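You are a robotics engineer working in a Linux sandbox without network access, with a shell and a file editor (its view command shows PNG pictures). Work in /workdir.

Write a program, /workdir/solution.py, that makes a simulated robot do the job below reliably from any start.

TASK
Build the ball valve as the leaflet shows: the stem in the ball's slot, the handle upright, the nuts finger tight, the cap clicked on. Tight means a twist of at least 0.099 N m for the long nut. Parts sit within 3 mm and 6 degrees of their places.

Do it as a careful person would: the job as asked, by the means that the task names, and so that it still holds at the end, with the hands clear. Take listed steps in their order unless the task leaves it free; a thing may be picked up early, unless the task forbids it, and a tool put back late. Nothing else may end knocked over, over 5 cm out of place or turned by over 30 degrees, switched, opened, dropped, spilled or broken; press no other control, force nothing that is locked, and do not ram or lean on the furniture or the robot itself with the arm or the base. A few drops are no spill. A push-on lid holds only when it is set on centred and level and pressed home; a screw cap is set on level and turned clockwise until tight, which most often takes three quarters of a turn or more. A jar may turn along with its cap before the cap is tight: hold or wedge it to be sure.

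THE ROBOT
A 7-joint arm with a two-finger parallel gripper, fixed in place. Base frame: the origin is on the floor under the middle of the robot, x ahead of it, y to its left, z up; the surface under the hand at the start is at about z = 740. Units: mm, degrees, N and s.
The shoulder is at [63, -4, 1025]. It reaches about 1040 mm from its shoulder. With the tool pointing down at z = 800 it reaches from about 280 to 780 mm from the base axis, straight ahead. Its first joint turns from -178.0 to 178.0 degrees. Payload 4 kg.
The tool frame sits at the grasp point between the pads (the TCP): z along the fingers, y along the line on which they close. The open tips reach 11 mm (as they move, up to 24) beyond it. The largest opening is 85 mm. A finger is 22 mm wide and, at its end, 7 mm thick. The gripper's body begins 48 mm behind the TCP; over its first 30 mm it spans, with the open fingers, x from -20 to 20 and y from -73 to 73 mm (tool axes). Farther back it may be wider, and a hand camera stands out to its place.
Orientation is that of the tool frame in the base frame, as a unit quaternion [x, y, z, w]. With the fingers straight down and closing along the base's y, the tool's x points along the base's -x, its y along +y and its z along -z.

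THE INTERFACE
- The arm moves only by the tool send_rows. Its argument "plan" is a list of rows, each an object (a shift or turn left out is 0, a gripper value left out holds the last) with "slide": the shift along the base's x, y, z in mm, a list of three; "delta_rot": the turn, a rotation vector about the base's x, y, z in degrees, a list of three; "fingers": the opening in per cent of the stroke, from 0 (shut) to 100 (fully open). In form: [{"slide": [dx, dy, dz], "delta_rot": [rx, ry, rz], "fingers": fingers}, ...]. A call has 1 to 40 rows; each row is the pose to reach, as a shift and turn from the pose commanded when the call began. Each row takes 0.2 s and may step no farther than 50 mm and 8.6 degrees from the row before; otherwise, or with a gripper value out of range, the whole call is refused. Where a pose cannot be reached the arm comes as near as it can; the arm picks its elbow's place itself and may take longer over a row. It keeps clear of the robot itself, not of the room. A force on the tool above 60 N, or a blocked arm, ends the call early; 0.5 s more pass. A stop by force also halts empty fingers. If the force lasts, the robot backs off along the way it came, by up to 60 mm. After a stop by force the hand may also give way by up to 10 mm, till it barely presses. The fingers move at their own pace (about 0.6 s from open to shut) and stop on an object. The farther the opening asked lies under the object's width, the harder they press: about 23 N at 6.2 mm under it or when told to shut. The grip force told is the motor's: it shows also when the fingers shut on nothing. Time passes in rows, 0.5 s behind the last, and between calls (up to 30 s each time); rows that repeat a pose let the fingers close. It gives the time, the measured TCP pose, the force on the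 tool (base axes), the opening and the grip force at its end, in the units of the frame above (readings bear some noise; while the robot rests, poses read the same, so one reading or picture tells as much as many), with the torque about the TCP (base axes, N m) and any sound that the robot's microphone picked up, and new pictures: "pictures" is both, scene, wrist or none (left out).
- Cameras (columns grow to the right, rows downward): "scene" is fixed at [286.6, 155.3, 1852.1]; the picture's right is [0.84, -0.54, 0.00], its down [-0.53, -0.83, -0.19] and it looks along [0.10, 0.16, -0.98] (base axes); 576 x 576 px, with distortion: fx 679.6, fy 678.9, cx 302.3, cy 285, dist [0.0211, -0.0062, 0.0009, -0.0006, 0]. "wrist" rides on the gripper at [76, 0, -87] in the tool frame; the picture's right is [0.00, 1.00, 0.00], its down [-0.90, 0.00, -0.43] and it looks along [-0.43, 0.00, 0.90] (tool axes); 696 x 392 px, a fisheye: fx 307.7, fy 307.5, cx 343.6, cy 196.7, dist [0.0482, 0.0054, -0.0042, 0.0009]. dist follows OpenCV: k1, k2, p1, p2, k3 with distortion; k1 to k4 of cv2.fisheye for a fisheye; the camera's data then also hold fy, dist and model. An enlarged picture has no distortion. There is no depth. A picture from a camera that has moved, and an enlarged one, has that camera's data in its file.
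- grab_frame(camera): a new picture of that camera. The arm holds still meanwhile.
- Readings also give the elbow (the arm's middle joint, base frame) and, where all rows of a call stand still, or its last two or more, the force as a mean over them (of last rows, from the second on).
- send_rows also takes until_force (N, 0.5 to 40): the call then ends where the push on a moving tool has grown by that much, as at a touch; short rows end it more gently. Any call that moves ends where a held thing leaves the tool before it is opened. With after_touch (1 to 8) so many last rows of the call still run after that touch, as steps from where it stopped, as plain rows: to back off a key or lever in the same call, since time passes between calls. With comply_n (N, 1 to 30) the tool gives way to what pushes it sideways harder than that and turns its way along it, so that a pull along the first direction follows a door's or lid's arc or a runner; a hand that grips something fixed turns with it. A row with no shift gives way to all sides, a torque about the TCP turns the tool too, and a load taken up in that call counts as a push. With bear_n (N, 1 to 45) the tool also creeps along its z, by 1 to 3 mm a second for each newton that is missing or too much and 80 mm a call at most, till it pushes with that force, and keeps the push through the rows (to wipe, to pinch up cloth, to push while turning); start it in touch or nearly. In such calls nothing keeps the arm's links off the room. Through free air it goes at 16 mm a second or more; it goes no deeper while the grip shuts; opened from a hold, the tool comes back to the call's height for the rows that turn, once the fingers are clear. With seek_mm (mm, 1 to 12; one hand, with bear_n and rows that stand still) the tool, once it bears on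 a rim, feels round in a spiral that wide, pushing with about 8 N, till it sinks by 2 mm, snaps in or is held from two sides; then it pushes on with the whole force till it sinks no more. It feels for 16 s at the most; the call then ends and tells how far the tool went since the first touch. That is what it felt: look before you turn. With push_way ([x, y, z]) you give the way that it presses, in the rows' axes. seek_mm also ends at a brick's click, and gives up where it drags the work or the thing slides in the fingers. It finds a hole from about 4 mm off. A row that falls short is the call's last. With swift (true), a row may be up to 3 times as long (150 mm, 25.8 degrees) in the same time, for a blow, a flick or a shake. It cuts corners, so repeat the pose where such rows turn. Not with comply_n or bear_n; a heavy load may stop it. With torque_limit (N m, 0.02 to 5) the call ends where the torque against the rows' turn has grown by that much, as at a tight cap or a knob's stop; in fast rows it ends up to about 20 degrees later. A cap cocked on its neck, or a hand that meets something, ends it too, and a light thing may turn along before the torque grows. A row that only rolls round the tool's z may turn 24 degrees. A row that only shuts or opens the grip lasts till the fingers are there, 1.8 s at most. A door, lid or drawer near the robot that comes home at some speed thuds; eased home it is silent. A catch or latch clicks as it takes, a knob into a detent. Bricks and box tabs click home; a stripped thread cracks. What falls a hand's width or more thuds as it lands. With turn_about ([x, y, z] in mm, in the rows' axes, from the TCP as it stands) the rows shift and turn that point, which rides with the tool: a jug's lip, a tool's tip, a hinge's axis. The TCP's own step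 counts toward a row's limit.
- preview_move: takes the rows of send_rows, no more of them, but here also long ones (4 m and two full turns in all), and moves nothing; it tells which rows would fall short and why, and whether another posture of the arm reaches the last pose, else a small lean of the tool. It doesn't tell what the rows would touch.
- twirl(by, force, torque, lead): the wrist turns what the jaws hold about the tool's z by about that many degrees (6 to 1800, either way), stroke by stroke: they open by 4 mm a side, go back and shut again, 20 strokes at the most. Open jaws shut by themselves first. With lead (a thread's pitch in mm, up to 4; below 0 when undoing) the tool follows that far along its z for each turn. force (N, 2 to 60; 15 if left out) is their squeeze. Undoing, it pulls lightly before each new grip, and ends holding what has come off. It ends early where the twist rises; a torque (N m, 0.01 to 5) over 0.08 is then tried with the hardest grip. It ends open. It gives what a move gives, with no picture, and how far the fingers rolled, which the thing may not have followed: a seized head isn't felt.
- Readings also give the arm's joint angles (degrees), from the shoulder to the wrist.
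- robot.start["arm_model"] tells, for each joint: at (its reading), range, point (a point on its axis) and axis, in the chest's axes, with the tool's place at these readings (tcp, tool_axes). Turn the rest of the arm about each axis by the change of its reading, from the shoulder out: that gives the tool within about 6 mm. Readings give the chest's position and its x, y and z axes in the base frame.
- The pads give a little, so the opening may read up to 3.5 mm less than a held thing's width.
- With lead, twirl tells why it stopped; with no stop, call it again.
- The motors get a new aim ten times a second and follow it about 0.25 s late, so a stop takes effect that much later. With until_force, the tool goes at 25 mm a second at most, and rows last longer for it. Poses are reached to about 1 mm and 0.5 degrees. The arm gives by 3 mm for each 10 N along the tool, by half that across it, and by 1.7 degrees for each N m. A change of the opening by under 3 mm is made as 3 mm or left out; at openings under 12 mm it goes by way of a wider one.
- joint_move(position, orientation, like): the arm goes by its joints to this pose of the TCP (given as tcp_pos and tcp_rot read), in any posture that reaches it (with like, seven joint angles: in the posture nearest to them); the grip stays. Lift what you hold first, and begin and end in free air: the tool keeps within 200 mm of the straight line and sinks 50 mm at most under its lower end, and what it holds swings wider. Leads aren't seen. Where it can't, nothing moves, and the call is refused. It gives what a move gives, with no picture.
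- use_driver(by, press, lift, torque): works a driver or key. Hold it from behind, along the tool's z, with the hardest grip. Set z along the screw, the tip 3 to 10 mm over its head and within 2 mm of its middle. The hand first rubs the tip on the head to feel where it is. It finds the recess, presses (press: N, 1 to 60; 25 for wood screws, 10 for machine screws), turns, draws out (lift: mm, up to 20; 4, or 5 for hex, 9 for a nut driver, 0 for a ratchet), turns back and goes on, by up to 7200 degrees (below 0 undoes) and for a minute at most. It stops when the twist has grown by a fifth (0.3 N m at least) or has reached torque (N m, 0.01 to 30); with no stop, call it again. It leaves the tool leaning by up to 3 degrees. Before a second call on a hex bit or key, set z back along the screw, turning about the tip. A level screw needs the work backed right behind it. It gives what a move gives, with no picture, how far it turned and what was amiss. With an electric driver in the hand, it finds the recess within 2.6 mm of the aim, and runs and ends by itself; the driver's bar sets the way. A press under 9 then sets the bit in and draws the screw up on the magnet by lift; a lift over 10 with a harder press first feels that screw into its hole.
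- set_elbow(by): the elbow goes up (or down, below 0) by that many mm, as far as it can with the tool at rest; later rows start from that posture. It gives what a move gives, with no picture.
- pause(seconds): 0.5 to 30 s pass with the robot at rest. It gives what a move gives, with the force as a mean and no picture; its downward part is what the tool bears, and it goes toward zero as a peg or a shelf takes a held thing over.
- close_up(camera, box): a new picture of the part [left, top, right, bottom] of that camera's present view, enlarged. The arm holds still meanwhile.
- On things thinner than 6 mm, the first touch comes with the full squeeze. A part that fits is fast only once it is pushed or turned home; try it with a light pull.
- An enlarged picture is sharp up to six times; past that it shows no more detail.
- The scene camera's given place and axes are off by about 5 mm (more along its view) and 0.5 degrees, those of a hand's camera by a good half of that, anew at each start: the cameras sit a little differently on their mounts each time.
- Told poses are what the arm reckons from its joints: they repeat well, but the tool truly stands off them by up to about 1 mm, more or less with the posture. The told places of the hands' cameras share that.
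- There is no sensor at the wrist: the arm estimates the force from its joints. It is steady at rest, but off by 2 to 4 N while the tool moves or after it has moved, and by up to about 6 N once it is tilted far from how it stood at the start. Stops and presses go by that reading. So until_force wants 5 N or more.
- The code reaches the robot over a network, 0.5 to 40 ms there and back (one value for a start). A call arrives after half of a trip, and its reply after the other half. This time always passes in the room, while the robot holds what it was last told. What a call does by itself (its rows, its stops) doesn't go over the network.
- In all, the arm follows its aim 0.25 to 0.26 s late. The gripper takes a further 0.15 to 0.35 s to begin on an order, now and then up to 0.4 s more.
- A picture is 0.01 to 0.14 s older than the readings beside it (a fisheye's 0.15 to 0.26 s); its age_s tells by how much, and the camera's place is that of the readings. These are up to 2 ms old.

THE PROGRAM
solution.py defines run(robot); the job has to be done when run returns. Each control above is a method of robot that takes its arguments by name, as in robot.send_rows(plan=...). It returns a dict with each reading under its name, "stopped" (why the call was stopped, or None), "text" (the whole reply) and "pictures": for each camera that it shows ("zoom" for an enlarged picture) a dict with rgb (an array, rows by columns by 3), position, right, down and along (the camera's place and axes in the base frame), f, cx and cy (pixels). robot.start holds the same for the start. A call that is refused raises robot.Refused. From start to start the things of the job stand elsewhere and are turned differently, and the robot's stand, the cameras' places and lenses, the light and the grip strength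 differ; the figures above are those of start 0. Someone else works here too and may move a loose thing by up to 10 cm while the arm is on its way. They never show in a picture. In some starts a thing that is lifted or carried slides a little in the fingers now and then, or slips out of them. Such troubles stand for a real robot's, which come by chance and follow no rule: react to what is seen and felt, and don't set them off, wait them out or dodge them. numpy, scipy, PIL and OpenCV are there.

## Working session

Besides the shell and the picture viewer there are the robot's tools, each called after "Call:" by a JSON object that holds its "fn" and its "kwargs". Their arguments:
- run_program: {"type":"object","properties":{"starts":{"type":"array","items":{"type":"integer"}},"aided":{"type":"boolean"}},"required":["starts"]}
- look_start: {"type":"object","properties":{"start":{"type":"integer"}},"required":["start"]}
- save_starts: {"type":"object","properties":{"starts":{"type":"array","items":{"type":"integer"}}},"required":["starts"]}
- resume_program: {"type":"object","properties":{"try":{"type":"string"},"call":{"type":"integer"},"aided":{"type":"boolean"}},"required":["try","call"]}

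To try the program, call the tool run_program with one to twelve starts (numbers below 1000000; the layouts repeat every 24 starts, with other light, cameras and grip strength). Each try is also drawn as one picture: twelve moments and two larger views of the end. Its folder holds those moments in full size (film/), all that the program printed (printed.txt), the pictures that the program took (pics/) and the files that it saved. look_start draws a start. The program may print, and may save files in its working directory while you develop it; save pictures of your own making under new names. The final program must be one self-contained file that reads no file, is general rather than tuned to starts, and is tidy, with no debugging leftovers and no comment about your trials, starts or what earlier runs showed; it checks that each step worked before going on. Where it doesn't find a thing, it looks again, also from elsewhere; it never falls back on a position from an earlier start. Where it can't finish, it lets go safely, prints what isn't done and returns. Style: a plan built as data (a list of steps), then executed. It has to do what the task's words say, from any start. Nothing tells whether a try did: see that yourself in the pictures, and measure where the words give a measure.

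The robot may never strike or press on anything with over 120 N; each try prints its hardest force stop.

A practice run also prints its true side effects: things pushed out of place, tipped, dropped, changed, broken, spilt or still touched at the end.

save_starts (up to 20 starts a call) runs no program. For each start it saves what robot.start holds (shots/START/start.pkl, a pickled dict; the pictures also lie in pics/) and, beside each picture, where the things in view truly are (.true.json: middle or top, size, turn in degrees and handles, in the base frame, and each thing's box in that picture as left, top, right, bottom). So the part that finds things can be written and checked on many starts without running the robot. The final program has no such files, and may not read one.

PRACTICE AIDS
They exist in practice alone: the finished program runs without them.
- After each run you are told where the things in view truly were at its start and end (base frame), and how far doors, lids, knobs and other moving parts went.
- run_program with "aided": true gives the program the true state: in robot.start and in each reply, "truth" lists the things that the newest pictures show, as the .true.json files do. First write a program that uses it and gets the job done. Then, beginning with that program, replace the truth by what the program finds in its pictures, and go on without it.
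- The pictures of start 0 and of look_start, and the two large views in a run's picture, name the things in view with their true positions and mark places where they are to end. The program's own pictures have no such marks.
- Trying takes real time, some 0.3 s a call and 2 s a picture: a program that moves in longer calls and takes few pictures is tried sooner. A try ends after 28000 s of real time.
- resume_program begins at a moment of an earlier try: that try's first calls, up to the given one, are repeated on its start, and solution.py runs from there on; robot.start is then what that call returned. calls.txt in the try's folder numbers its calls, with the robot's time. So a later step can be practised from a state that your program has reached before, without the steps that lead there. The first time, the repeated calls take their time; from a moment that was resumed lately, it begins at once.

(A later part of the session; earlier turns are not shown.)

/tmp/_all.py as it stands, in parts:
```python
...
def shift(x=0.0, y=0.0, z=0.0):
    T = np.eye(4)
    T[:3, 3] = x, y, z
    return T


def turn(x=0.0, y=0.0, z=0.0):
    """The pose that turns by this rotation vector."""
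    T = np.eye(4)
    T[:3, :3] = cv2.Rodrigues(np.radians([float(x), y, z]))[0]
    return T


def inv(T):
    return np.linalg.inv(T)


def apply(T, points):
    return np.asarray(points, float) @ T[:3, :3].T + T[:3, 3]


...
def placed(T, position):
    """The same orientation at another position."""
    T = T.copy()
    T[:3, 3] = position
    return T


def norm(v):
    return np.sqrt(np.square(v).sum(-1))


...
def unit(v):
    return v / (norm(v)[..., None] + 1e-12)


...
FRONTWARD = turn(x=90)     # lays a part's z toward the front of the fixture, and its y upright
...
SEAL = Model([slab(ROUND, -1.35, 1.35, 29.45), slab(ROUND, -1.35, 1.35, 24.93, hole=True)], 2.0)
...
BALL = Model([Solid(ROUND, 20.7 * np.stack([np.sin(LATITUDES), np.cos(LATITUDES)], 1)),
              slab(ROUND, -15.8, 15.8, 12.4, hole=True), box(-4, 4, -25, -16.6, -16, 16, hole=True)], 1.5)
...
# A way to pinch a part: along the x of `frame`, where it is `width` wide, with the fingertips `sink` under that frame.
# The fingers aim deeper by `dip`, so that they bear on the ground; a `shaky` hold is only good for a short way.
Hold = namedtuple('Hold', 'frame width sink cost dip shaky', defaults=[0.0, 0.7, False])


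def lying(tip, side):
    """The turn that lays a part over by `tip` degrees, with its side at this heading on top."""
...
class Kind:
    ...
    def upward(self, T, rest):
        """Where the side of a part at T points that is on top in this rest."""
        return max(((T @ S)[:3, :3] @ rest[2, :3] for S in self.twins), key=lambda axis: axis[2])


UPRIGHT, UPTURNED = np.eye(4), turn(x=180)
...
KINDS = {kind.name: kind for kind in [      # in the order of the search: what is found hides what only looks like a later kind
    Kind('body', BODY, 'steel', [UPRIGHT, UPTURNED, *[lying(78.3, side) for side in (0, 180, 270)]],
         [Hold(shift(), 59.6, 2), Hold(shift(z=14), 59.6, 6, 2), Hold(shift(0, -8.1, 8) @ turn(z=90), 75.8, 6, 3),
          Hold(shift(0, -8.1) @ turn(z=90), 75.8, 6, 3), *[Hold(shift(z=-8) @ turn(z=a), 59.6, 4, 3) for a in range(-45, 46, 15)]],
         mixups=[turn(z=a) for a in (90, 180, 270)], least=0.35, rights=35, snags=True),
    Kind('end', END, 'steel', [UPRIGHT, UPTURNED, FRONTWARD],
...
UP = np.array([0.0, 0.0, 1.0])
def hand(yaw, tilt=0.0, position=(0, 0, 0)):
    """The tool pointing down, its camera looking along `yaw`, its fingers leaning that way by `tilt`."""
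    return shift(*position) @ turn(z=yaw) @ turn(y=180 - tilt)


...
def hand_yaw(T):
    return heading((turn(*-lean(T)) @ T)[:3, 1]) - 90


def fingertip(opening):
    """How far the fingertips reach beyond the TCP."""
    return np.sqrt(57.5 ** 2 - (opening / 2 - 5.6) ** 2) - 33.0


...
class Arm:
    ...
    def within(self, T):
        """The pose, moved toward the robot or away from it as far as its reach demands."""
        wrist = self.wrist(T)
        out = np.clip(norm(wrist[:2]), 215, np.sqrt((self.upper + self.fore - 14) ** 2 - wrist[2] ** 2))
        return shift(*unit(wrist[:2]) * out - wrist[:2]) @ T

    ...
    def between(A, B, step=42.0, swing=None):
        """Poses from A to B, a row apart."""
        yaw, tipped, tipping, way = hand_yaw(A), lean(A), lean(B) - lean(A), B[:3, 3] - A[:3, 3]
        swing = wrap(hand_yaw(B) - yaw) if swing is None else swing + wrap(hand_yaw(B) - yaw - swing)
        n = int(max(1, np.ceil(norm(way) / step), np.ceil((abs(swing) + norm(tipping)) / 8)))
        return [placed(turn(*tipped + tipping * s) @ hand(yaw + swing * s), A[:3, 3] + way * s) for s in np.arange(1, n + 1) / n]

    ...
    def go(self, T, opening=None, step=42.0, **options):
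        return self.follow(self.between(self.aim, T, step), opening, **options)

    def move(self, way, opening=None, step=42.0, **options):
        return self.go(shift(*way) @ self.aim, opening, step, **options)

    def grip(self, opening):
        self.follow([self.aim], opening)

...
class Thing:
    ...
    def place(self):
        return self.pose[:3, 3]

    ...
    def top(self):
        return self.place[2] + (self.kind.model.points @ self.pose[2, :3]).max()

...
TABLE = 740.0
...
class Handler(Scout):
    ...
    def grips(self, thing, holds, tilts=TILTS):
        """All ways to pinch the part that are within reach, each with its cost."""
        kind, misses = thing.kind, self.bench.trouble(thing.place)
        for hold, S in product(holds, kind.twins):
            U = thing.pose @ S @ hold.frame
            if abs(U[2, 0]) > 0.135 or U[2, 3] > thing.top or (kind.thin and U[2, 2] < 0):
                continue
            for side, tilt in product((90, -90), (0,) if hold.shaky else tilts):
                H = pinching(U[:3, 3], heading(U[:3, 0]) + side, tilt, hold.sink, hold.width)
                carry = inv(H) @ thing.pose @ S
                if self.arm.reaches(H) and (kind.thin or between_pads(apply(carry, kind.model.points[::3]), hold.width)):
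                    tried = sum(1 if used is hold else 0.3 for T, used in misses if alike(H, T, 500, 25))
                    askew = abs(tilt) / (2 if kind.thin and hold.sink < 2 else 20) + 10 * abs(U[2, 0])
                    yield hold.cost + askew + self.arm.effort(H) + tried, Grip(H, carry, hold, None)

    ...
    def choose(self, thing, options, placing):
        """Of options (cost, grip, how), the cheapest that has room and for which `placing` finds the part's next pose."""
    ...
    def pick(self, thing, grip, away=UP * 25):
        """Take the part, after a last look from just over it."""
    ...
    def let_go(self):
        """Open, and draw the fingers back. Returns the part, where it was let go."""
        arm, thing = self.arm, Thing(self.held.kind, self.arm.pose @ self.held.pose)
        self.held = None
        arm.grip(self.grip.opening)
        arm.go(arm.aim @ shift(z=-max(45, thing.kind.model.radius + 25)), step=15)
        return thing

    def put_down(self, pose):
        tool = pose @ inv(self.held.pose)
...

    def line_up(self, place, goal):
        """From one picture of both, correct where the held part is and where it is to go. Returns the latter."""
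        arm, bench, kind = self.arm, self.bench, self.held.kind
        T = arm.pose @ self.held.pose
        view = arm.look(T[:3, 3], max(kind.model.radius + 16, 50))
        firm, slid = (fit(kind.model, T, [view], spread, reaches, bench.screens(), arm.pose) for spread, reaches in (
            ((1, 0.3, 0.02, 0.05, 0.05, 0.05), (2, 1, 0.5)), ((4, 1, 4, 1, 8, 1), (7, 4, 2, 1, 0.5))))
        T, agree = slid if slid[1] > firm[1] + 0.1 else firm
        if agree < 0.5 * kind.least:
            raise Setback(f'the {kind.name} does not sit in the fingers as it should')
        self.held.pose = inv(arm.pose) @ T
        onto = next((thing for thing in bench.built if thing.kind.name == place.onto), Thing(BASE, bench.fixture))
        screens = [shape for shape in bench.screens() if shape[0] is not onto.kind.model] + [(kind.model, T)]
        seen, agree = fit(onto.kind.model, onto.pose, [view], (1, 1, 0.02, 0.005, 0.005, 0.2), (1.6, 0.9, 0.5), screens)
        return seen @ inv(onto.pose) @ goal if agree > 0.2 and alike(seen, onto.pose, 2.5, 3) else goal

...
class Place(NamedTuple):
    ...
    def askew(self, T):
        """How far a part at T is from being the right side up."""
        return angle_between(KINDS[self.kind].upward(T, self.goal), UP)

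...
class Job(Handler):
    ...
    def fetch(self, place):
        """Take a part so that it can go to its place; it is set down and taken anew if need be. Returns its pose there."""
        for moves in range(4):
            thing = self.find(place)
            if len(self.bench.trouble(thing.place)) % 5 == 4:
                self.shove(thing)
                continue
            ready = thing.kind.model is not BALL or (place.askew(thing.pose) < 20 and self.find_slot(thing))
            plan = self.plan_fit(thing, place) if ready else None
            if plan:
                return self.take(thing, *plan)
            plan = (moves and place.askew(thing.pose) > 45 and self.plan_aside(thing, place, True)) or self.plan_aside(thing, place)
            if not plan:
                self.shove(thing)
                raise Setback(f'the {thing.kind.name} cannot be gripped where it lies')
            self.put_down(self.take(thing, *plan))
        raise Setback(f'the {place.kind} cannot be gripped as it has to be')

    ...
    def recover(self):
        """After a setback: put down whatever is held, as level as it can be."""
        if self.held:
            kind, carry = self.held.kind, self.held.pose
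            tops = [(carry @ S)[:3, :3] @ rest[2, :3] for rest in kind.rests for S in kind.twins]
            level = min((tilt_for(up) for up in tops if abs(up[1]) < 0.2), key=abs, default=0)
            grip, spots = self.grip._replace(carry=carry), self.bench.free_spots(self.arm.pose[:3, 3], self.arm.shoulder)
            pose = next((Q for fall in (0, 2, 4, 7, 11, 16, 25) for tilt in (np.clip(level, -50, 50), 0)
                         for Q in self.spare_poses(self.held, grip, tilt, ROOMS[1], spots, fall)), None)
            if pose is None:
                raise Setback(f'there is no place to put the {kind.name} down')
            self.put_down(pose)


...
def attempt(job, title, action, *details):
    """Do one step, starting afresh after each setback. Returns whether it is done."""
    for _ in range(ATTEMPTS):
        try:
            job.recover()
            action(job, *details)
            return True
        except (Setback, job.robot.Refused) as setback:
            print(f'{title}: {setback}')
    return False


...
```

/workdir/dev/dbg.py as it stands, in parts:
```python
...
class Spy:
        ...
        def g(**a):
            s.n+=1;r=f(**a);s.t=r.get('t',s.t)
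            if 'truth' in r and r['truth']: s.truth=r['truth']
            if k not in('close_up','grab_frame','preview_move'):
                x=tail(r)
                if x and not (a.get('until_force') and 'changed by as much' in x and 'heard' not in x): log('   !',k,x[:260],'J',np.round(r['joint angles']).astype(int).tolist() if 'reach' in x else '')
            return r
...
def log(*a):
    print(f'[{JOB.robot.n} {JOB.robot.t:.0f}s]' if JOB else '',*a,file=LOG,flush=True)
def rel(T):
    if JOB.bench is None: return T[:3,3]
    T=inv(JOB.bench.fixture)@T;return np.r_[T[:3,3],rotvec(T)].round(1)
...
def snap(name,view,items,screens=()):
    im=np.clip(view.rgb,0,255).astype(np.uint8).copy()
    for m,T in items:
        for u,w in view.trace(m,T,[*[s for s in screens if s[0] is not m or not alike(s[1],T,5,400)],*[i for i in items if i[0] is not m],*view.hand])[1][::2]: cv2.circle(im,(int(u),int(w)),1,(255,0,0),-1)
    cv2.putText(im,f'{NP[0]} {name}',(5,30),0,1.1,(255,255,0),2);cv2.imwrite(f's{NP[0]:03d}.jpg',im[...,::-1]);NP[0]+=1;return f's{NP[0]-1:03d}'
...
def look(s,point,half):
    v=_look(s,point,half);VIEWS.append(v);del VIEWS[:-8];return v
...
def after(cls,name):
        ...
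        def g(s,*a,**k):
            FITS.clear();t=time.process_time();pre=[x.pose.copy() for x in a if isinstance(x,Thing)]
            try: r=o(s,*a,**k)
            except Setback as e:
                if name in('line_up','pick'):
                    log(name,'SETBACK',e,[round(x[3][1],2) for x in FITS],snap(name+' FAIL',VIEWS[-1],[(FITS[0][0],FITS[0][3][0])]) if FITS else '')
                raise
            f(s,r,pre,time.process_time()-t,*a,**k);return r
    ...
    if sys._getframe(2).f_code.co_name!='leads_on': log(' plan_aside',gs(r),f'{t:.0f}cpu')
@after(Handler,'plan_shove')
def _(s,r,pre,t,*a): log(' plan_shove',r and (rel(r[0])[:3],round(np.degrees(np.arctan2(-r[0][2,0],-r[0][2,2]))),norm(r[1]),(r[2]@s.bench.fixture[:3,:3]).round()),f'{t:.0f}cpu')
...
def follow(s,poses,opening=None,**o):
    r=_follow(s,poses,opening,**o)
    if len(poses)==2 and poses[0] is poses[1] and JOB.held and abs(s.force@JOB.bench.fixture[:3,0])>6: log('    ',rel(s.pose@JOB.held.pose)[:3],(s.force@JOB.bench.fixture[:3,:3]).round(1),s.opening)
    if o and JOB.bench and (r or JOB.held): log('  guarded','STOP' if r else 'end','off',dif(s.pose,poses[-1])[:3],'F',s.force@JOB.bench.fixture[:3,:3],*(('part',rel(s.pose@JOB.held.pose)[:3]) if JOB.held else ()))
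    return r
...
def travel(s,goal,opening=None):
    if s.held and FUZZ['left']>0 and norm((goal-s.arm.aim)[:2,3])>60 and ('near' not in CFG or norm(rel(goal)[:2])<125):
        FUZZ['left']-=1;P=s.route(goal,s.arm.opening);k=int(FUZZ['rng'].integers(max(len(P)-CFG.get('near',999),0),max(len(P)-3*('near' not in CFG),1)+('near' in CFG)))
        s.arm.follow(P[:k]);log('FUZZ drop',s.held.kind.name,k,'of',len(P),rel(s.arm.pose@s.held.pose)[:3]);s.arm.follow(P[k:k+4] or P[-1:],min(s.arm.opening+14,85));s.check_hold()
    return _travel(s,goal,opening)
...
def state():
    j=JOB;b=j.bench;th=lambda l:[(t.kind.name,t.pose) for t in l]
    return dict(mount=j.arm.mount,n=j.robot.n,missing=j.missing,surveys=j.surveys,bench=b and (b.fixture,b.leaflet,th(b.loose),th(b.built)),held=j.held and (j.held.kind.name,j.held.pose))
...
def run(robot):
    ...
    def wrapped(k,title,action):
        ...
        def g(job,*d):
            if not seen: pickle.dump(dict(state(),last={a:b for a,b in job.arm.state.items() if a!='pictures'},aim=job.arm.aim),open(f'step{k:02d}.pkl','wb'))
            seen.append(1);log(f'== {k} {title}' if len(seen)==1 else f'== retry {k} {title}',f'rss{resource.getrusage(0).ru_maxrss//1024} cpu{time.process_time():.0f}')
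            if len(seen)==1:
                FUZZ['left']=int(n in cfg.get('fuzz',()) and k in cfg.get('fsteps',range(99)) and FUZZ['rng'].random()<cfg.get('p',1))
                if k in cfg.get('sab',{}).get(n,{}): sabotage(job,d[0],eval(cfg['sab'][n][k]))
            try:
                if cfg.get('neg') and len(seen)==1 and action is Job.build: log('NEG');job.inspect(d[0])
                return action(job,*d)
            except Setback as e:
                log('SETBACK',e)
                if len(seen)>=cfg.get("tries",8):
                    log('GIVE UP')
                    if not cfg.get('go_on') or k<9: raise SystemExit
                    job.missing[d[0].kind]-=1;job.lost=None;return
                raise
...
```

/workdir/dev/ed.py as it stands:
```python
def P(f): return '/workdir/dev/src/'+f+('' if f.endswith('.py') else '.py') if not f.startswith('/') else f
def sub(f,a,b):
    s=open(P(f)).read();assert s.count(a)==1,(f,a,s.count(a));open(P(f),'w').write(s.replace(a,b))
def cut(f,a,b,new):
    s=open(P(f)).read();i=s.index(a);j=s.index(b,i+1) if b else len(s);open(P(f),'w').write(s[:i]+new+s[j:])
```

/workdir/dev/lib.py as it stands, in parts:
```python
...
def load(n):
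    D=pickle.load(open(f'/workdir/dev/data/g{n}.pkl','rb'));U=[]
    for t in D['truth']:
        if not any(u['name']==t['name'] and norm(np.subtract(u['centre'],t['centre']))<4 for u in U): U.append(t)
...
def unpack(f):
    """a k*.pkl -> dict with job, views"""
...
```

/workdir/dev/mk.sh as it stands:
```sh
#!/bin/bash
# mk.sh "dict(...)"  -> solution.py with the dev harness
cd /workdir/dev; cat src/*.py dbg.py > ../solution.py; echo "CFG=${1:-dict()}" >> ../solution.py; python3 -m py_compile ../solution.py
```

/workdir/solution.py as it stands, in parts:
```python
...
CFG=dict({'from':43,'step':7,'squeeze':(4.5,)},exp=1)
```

```bash
cd /workdir/dev; cat t29.py; cat lib.py; cat src/a_geom.py
```

```text
from lib import *
import json,time,sys
def pic(run,n,mount):
    d=json.load(open(f'{run}/pics/{n}_zoom.json'));d['rgb']=np.array(Image.open(f'{run}/pics/{n}_zoom.png').convert('RGB'));return View(d,mount)
run='../runs/043_start104';d=unpack(glob.glob(run+'/k054_inspect.pkl')[0]);j=d['job'];b=j.bench;F=inv(b.fixture);kind=KINDS['seal'];j.handled={kind}
print(len(kind.tumbles),len(KINDS['washer'].tumbles))
b.loose=[t for t in b.loose if t.kind is not kind];th=Thing(kind,placed(b.fixture,b.deck+UP*1.35));b.loose.append(th);ims=[]
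for n,half in ((357,21),(360,136)):
    v=pic(run,n,j.arm.mount);t=time.time();r=j.seek(kind,[(v,b.ground(th.place),half)],but=th);print(n,[(round(m,2),(F@T)[:3,3],angle_between(kind.upward(T,UPRIGHT),UP)) for m,T in r],time.time()-t)
    ims.append(draw(v,[(SEAL,T) for m,T in r],b.screens(th)))
th.pose=r[0][1];vs=[pic(run,357,j.arm.mount),d['views'][0]];print(b.measure(th,vs),(F@th.pose)[:3,3],angle_between(kind.upward(th.pose,UPRIGHT),UP));ims.append(draw(vs[1],[th.shape],b.screens(th)))
grid(ims,s=0.6)
j.arm.aim=j.arm.within(b.fixture@hand(90,0,(0,-120,330)));place=PLAN[7][2];base=th.pose
for a in (0,90,180,270):
    th.pose=b.fixture@turn(z=a)@F@base;t=time.time();r=j.plan_fit(th,place) or j.plan_aside(th,place)
    tl=lambda T:f'{np.degrees(np.arctan2(-T[2,0],-T[2,2])):.0f}'
    print(a,r and (r[0].hold.sink,r[0].opening,tl(r[0].pose),hand_yaw(F@r[0].pose),(F@r[0].pose)[:3,3],tl(r[1]@inv(r[0].carry)),(F@r[1])[:3,3],place.askew(r[1])),time.time()-t)
th.pose=base;pickle.dump(base,open('/tmp/hang.pkl','wb'));seen=set()
for cost,g in j.grips(th,kind.holds):
    k=(g.hold.sink,tl(g.pose),round(hand_yaw(F@g.pose)),tuple((F@g.pose)[:3,3].round()))
    if k in seen or abs(float(k[1]))<25: continue
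    seen.add(k);row=[]
    for gap,m in ROOMS:
        G=gripper(round(7+gap));own=int(SEAL.contains(apply(inv(g.carry),G.points),0.5).sum())
        hit=[i for i,(o,P) in enumerate(b.screens(th)) if touching(G,shift(z=m+.5)@g.pose,o,P,m)]
        row.append((own,hit,j.roomy(g.pose,7,(gap,m),th)))
    print(k[:3],np.array(k[3]),round(cost,1),row)
print([t.kind.name for t in b.built])
import glob,pickle,os
_src=''.join(open(f).read() for f in sorted(glob.glob('/workdir/dev/src/*.py')))
exec(compile(_src,'/tmp/_all.py','exec'));open('/tmp/_all.py','w').write(_src)
np.set_printoptions(precision=2,suppress=True,linewidth=200)
from PIL import Image
def draw(view,items,screens=(),up=1):
    im=np.clip(view.rgb,0,255).astype(np.uint8).copy()
    if up!=1: im=cv2.resize(im,None,fx=up,fy=up,interpolation=cv2.INTER_CUBIC)
    for m,T in items:
        P,uv,n,w=view.trace(m,T,screens)
        for (u,v),ww in zip((uv+.5)*up-.5,w): cv2.circle(im,(int(u*16),int(v*16)),14,(255,0,0) if ww>.55 else (255,0,255),-1,cv2.LINE_AA,4)
    return im
def grid(ims,out='/tmp/a.png',cols=3,s=1):
    ims=[cv2.resize(i,None,fx=s,fy=s,interpolation=cv2.INTER_AREA) if s!=1 else i for i in ims]
    h=max(i.shape[0] for i in ims);w=max(i.shape[1] for i in ims);rows=(len(ims)+cols-1)//cols
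    m=np.zeros((h*rows,w*cols,3),np.uint8)
    for k,i in enumerate(ims): m[k//cols*h:k//cols*h+i.shape[0],k%cols*w:k%cols*w+i.shape[1]]=i
    Image.fromarray(m).save(out)
def T6(x): return shift(*x[:3])@turn(*x[3:])
def load(n):
    D=pickle.load(open(f'/workdir/dev/data/g{n}.pkl','rb'));U=[]
    for t in D['truth']:
        if not any(u['name']==t['name'] and norm(np.subtract(u['centre'],t['centre']))<4 for u in U): U.append(t)
    D['truth']=U;return D
class _R: pass
def unpack(f):
    """a k*.pkl -> dict with job, views"""
    d=pickle.load(open(f,'rb'));S=d['state'];r=_R();r.start=pickle.load(open(os.path.dirname(f)+'/start.pkl','rb'));j=Job(r);j.arm.mount=S['mount']
    F,L,lo,bu=S['bench'];b=j.bench=Bench(F);b.leaflet=L;b.loose=[Thing(KINDS[k],T) for k,T in lo];b.built=[Thing(KINDS[k],T) for k,T in bu]
    if S['held']: j.held=Thing(KINDS[S['held'][0]],S['held'][1])
    d['views']=[View(dict(p,rgb=cv2.imdecode(p['rgb'],1)),S['mount'],[(gripper(int(np.clip(round(o),0,85))),T)]) for p,T,o in d['views']];d['job']=j
    return d
from collections import Counter, namedtuple
from functools import cached_property, lru_cache
from itertools import product
from typing import NamedTuple

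import cv2
import numpy as np
from scipy.optimize import least_squares
from scipy.spatial import cKDTree
from scipy.spatial.transform import Rotation

# ---------------------------------------------------------------- poses (4 x 4, mm, degrees)


def shift(x=0.0, y=0.0, z=0.0):
    T = np.eye(4)
    T[:3, 3] = x, y, z
    return T


def turn(x=0.0, y=0.0, z=0.0):
    """The pose that turns by this rotation vector."""
    T = np.eye(4)
    T[:3, :3] = cv2.Rodrigues(np.radians([float(x), y, z]))[0]
    return T


def inv(T):
    return np.linalg.inv(T)


def apply(T, points):
    return np.asarray(points, float) @ T[:3, :3].T + T[:3, 3]


def rotvec(T):
    return np.degrees(cv2.Rodrigues(T[:3, :3])[0][:, 0])


def placed(T, position):
    """The same orientation at another position."""
    T = T.copy()
    T[:3, 3] = position
    return T


def norm(v):
    return np.sqrt(np.square(v).sum(-1))


def cross(a, b):
    return np.array([a[1] * b[2] - a[2] * b[1], a[2] * b[0] - a[0] * b[2], a[0] * b[1] - a[1] * b[0]])


def unit(v):
    return v / (norm(v)[..., None] + 1e-12)


def wrap(angle, period=360.0):
    return (angle + period / 2) % period - period / 2


def heading(v):
    return np.degrees(np.arctan2(v[1], v[0]))


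def angle_between(a, b):
    return np.degrees(np.arctan2(norm(cross(a, b)), np.dot(a, b)))


def alike(A, B, mm, degrees):
    return norm((A - B)[:3, 3]) < mm and norm(rotvec(A @ inv(B))) < degrees


# ---------------------------------------------------------------- shapes


def outline(sides, half_x, half_y=None, corner=None):
    """A convex outline as its sides' directions and distances; a rounded rectangle with `corner`."""
    a = np.arange(sides) * 2 * np.pi / sides
    normals = np.stack([np.cos(a), np.sin(a)], 1)
    if half_y is None:
        return normals, np.full(sides, float(half_x))
    corner = corner or 0.0
    return normals, np.abs(normals) @ [half_x - corner, half_y - corner] + corner


ROUND = outline(36, 0)
SIGHT = np.r_[0.8, 1.5, 2.5, 4:70:3, 70:130:6, 130:500:20]     # where a line of sight is probed


class Solid:
    """An outline swept along z and grown by the profile's (z, offset) pairs; a hole takes stuff away."""

    def __init__(self, shape, profile, at=None, hole=False):
        self.normals, self.reach = shape
        self.profile = np.array(profile, float)
        self.at = np.eye(4) if at is None else at
        self.back = inv(self.at)
        self.hole = hole

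    def contains(self, points, grow):
        p = apply(self.back, points)
        z, offset = self.profile.T
        beyond, grow = (1, -grow) if self.hole else (grow, grow)
        inside = (p[:, 2] > z[0] - beyond) & (p[:, 2] < z[-1] + beyond)
        p = p[inside]
        out = np.hypot(p[:, 0], p[:, 1]) if self.normals is ROUND[0] else (self.normals @ p[:, :2].T - self.reach[:, None]).max(0)
        inside[inside] = out < np.interp(p[:, 2], z, offset) + grow
        return inside

    def edges(self, spacing):
        """Points on the facets' edges, each with its direction and the normals of its two faces."""
        n, after = self.normals, np.roll(self.normals, -1, 0)
        z, offset = self.profile.T
        corner = np.linalg.inv(np.stack([n, after], 1))
        reach = np.stack([self.reach, np.roll(self.reach, -1)], 1)
        xy = np.einsum('kab,ikb->ika', corner, reach + offset[:, None, None])
        v = np.dstack([xy, np.broadcast_to(z[:, None], xy.shape[:2])])
        side = np.dstack([np.diff(z)[:, None, None] * n, np.repeat(-np.diff(offset)[:, None], len(n), 1)])
        side = unit(side) * (-1 if self.hole else 1)
        cap = np.tile([0.0, 0.0, 1.0], (1, len(n), 1))
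        faces = np.concatenate([-cap, side, cap])
        rings = np.roll(v, 1, 1), v, faces[:-1], faces[1:]
        ribs = v[:-1], v[1:], side, np.roll(side, -1, 1)
        a, b, n1, n2 = (np.concatenate([r.reshape(-1, 3), m.reshape(-1, 3)]) for r, m in zip(rings, ribs))
        count = np.maximum(np.round(norm(b - a) / spacing), norm(b - a) > 0.2 * spacing).astype(int)
        k = np.repeat(np.arange(len(a)), count)
        share = (np.arange(len(k)) - np.repeat(np.cumsum(count) - count, count) + 0.5) / count[k]
        R = self.at[:3, :3].T
        return apply(self.at, a[k] + (b - a)[k] * share[:, None]), unit(b - a)[k] @ R, n1[k] @ R, n2[k] @ R


def slab(shape, z0, z1, grow=0.0, bevel=0.0, at=None, hole=False):
    """A straight solid whose two rims are bevelled."""
    rim = grow + (bevel if hole else -bevel)
    profile = [(z0, rim), (z0 + bevel, grow), (z1 - bevel, grow), (z1, rim)] if bevel else [(z0, grow), (z1, grow)]
    return Solid(shape, profile, at, hole)


def box(x0, x1, y0, y1, z0, z1, bevel=0.0, hole=False):
    return slab(outline(4, (x1 - x0) / 2, (y1 - y0) / 2), z0, z1, 0, bevel, shift((x0 + x1) / 2, (y0 + y1) / 2), hole)


class Model:
    """A thing's shape, with the edges that a camera may see of it."""

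    def __init__(self, solids, spacing=1.0):
        self.solids = solids
        parts = [s.edges(spacing) for s in solids]
        stuff = np.concatenate([p[0] for p, s in zip(parts, solids) if not s.hole])
        self.low, self.high = stuff.min(0) - 0.5, stuff.max(0) + 0.5
        keep = np.concatenate([~self.contains(p[0], -0.25) & self.contains(p[0], 0.25) for p in parts])
        self.points, self.tangents, self.n1, self.n2 = (np.concatenate(c)[keep] for c in zip(*parts))
        self.crease = (self.n1 * self.n2).sum(1) < 0.88
        self.middle = (self.low + self.high) / 2
        self.radius = norm(self.points - self.middle).max()

    @cached_property
    def core(self):
        """Points spread through the thing's stuff."""
        points = np.random.default_rng(0).uniform(self.low, self.high, (20000, 3))
        return points[self.contains(points, -0.3)][:1500]

    def contains(self, points, grow=0.0):
        near = ((points > self.low - grow) & (points < self.high + grow)).all(-1)
        points = points[near]
        inside = np.zeros(len(points), bool)
        for s in self.solids if len(points) else ():
            inside = inside & ~s.contains(points, grow) if s.hole else inside | s.contains(points, grow)
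        near[near] = inside
        return near

    def blocks(self, points, eye, grow):
        """Which of these points the thing hides from the eye; both are in the thing's frame."""
        sight = unit(eye - points)
        along = ((self.middle - points) * sight).sum(1)
        near = np.flatnonzero(norm(points - self.middle + sight * np.maximum(along, 0)[:, None]) < self.radius + 1)
        steps = SIGHT[SIGHT < min(along.max(initial=0) + self.radius, norm(eye - points).min(initial=1e3) - 15)]
        hidden = np.zeros(len(points), bool)
        if len(near):
            hidden[near] = self.contains(points[near, None] + sight[near, None] * steps[:, None], grow).any(1)
        return hidden

    def visible(self, T, eye, screens=()):
        """Indices and weights of the edge points that the eye sees."""
        own = apply(inv(T), eye)
        a, b = (((own - self.points) * n).sum(1) > 0 for n in (self.n1, self.n2))
        k = np.flatnonzero((a != b) | (a & b & self.crease))
        k = k[~self.blocks(self.points[k], own, -0.2)]
        k = k[~screened(apply(T, self.points[k]), eye, screens)]
        return k, np.where(a[k] != b[k], 1.0, 0.5)


def touching(model, T, other, pose, margin):
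    """Whether two shapes come within the margin of each other."""
    if norm(apply(T, model.middle) - apply(pose, other.middle)) > model.radius + other.radius + margin:
        return False
    relative = inv(pose) @ T
    return other.contains(apply(relative, model.points), margin).any() or model.contains(apply(inv(relative), other.points), margin).any()


def screened(points, eye, screens):
    """Which points lie behind one of the screens, each a model and its pose."""
    hidden = np.zeros(len(points), bool)
    for model, pose in screens:
        hidden[~hidden] = model.blocks(apply(inv(pose), points[~hidden]), apply(inv(pose), eye), 0.3)
    return hidden
```

```bash
cd /workdir/dev; cp -r src src_047; cat > /tmp/e.py <<'EOF'
from ed import *
sub('b_models',"""# The fingers aim deeper by `dip`, so that they bear on the ground; a `shaky` hold is only good for a short way.
Hold = namedtuple('Hold', 'frame width sink cost dip shaky', defaults=[0.0, 0.7, False])
""","""# The fingers aim deeper by `dip`, so that they bear on the ground; a `shaky` hold is only good for a short way.
# A `crest` hold takes a steep ring by its two faces, near its top.
Hold = namedtuple('Hold', 'frame width sink cost dip shaky crest', defaults=[0.0, 0.7, False, False])
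CRESTS = [Hold(shift(27.2) @ turn(y=90), 2.7, sink, 2 - sink / 2, 0, True, True) for sink in (4, 2, 0)]
""")
sub('g_build',"""            if abs(U[2, 0]) > 0.135 or U[2, 3] > thing.top or (kind.thin and U[2, 2] < 0):
                continue
""","""            if U[2, 2] < 0.68 if hold.crest else abs(U[2, 0]) > 0.135 or U[2, 3] > thing.top or (kind.thin and U[2, 2] < 0):
                continue
""")
sub('g_build',"""        arm.grip(self.grip.opening)
        arm.go(arm.aim @ shift(z=-max(45""","""        arm.grip(self.grip.opening)
        if self.grip.hold.crest:        # tip the standing ring over
            arm.go(arm.aim @ shift(y=28), step=6)
            thing.pose = shift(*arm.aim[:3, 1] * 29 - UP * 28) @ placed(UPRIGHT, thing.place)
        arm.go(arm.aim @ shift(z=-max(45""")
sub('g_build',"""    def line_up(self, place, goal):""","""    def unhook(self, seal):
        \"\"\"Take a steep seal by its crest: up, over the stud that it may hang on, and out. Returns whether there was a way.\"\"\"
        plan = self.choose(seal, [(cost, grip, None) for cost, grip in self.grips(seal, CRESTS)], lambda grip, *_: grip.pose)
        if plan:
            out = (seal.place - self.bench.deck) * [1, 1, 0]
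            hangs = norm(out) < 60
            self.pick(seal, plan[0], UP * max(25, hangs * (TABLE + 123 - seal.top)))
            self.arm.move(unit(out if hangs else seal.kind.upward(seal.pose, UPRIGHT) * [1, 1, 0]) * 45, step=5, until_force=12)
            self.held.pose = shift(self.held.place[0], 0, self.held.place[2] + 2) @ FRONTWARD
        return bool(plan)

    def line_up(self, place, goal):""")
sub('h_job',"""            ready = thing.kind.model is not BALL""","""            if thing.kind.model is SEAL and place.askew(thing.pose) > 45 and self.unhook(thing):
                self.recover()
                continue
            ready = thing.kind.model is not BALL""")
sub('h_job',"""        except (Setback, job.robot.Refused) as setback:""","""        except (Setback, job.robot.Refused, ArithmeticError, ValueError, cv2.error) as setback:""")
sub('h_job','"""After a setback: put down whatever is held, as level as it can be."""','"""Put down whatever is held, as level as it can be."""')
EOF
PYTHONPATH=.:$PYTHONPATH python3 /tmp/e.py
cat > t30.py <<'EOF'
from lib import *
import time
run='../runs/043_start104';d=unpack(glob.glob(run+'/k054_inspect.pkl')[0]);j=d['job'];b=j.bench;F=inv(b.fixture);kind=KINDS['seal'];j.handled={kind}
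b.loose=[t for t in b.loose if t.kind is not kind];base=pickle.load(open('/tmp/hang.pkl','rb'));th=Thing(kind,base);b.loose.append(th)
j.arm.aim=j.arm.within(b.fixture@hand(90,0,(0,-120,330)))
print((F@base)[:3,3],th.top-740,F[:3,:3]@kind.upward(base,UPRIGHT))
for a in (0,90,180,270):
  for dz in (0,-1.5,-3):
    th.pose=b.fixture@turn(z=a)@shift(z=dz)@F@base;t=time.time()
    r=j.choose(th,[(c,g,None) for c,g in j.grips(th,CRESTS)],lambda g,*_:g.pose)
    print(a,dz,r and (r[0].hold.sink,r[0].opening,round(hand_yaw(F@r[0].pose)),apply(F@r[0].pose,[0,0,fingertip(3)]),r[0].carry[:3,3]),round(time.time()-t,1))
EOF
python3 t30.py
```

```text
[-27.29  22.2   68.14] 95.20777348713625 [-0.73  0.57  0.39]
0 0 (2, 12.7, 52, array([-28.3 ,   6.08,  88.02]), array([-13.33,   9.14,  44.22])) 0.1
0 -1.5 (2, 12.7, 52, array([-28.3 ,   6.08,  86.52]), array([-13.33,   9.14,  44.22])) 0.1
0 -3 (0, 12.7, 52, array([-28.29,   6.08,  87.02]), array([-13.33,   9.14,  46.22])) 0.1
90 0 (2, 12.7, -38, array([ -6.08, -28.29,  88.02]), array([13.28, -9.14, 44.25])) 0.1
90 -1.5 (2, 12.7, -38, array([ -6.08, -28.29,  86.52]), array([13.28, -9.14, 44.25])) 0.1
90 -3 (0, 12.7, -38, array([ -6.08, -28.29,  87.02]), array([13.28, -9.14, 46.25])) 0.1
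180 0 (2, 12.7, 52, array([28.29, -6.08, 88.02]), array([13.27, -9.18, 44.24])) 0.1
180 -1.5 (2, 12.7, 52, array([28.29, -6.08, 86.52]), array([13.27, -9.18, 44.24])) 0.1
180 -3 (0, 12.7, 52, array([28.29, -6.08, 87.02]), array([13.27, -9.18, 46.24])) 0.1
270 0 (2, 12.7, -38, array([ 6.08, 28.29, 88.02]), array([-13.32,   9.18,  44.21])) 0.1
270 -1.5 (2, 12.7, -38, array([ 6.08, 28.29, 86.52]), array([-13.32,   9.18,  44.21])) 0.1
270 -3 (0, 12.7, -38, array([ 6.08, 28.29, 87.02]), array([-13.32,   9.18,  46.21])) 0.1
```

```bash
cd /workdir/dev; cat > /tmp/e.py <<'EOF'
from ed import *
D='/workdir/dev/dbg.py'
sub(D,"""        s.arm.follow(P[:k]);log('FUZZ drop'""","""        if 'off' in CFG:
            r=FUZZ['rng'].uniform(*CFG['off']);fine=[T for A,B in zip([s.arm.aim]+P,P) for T in s.arm.between(A,B,4)]
            i=next((i for i,T in enumerate(fine) if norm(rel(T@s.held.pose)[:2])<r),len(fine)-1);P=fine[:i+1][::-1][::4][::-1] if 0 else P
            k=max([k for k,T in enumerate(P) if norm(rel(T@s.held.pose)[:2])>=r]+[0])+1;P=P[:k]+[fine[i]]+fine[i+1:i+5];k+=1
        s.arm.follow(P[:k]);log('FUZZ drop'""")
sub(D,"""FUZZ['left']=int(n in cfg.get('fuzz',()) and k in cfg.get('fsteps',range(99)) and FUZZ['rng'].random()<cfg.get('p',1))""",
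"""fs=cfg.get('fsteps',range(99));fs=fs(n) if callable(fs) else fs
                FUZZ['left']=cfg.get('nf',1)*int(n in cfg.get('fuzz',()) and k in fs and FUZZ['rng'].random()<cfg.get('p',1))""")
sub(D,"""@after(Handler,'plan_shove')""","""@after(Handler,'unhook')
def _(s,r,pre,t,*a): log(' unhook',r,rel(s.arm.pose)[:3],s.arm.opening,s.arm.state['grip_force'],*([snap('unhook',s.arm.look(apply(s.arm.pose,[0,0,35]),70),[])] if r else []))
@after(Handler,'plan_shove')""")
EOF
PYTHONPATH=.:$PYTHONPATH python3 /tmp/e.py; ./mk.sh "dict(stop=9,tries=14,fuzz=range(999),fsteps=lambda n:(1,7) if n%4 else (2,6,7),near=10,off=(14,46),nf=2)"; cat ../lg.sh
```

```text
#!/bin/bash
# lg.sh run start from-regex nlines
awk "/$3/{f=1} f" /workdir/runs/$1_start$2/log.txt | sed -E 's/stops so far: [0-9]+, the hardest at [0-9]+ N( \/ )?//; s/ +/ /g; s/; the commanded pose is now the measured one//; s/[0-9]+cpu//' | grep -vE '! [a-z_]+ J $' | cut -c1-${5:-210} | head -${4:-25}
```

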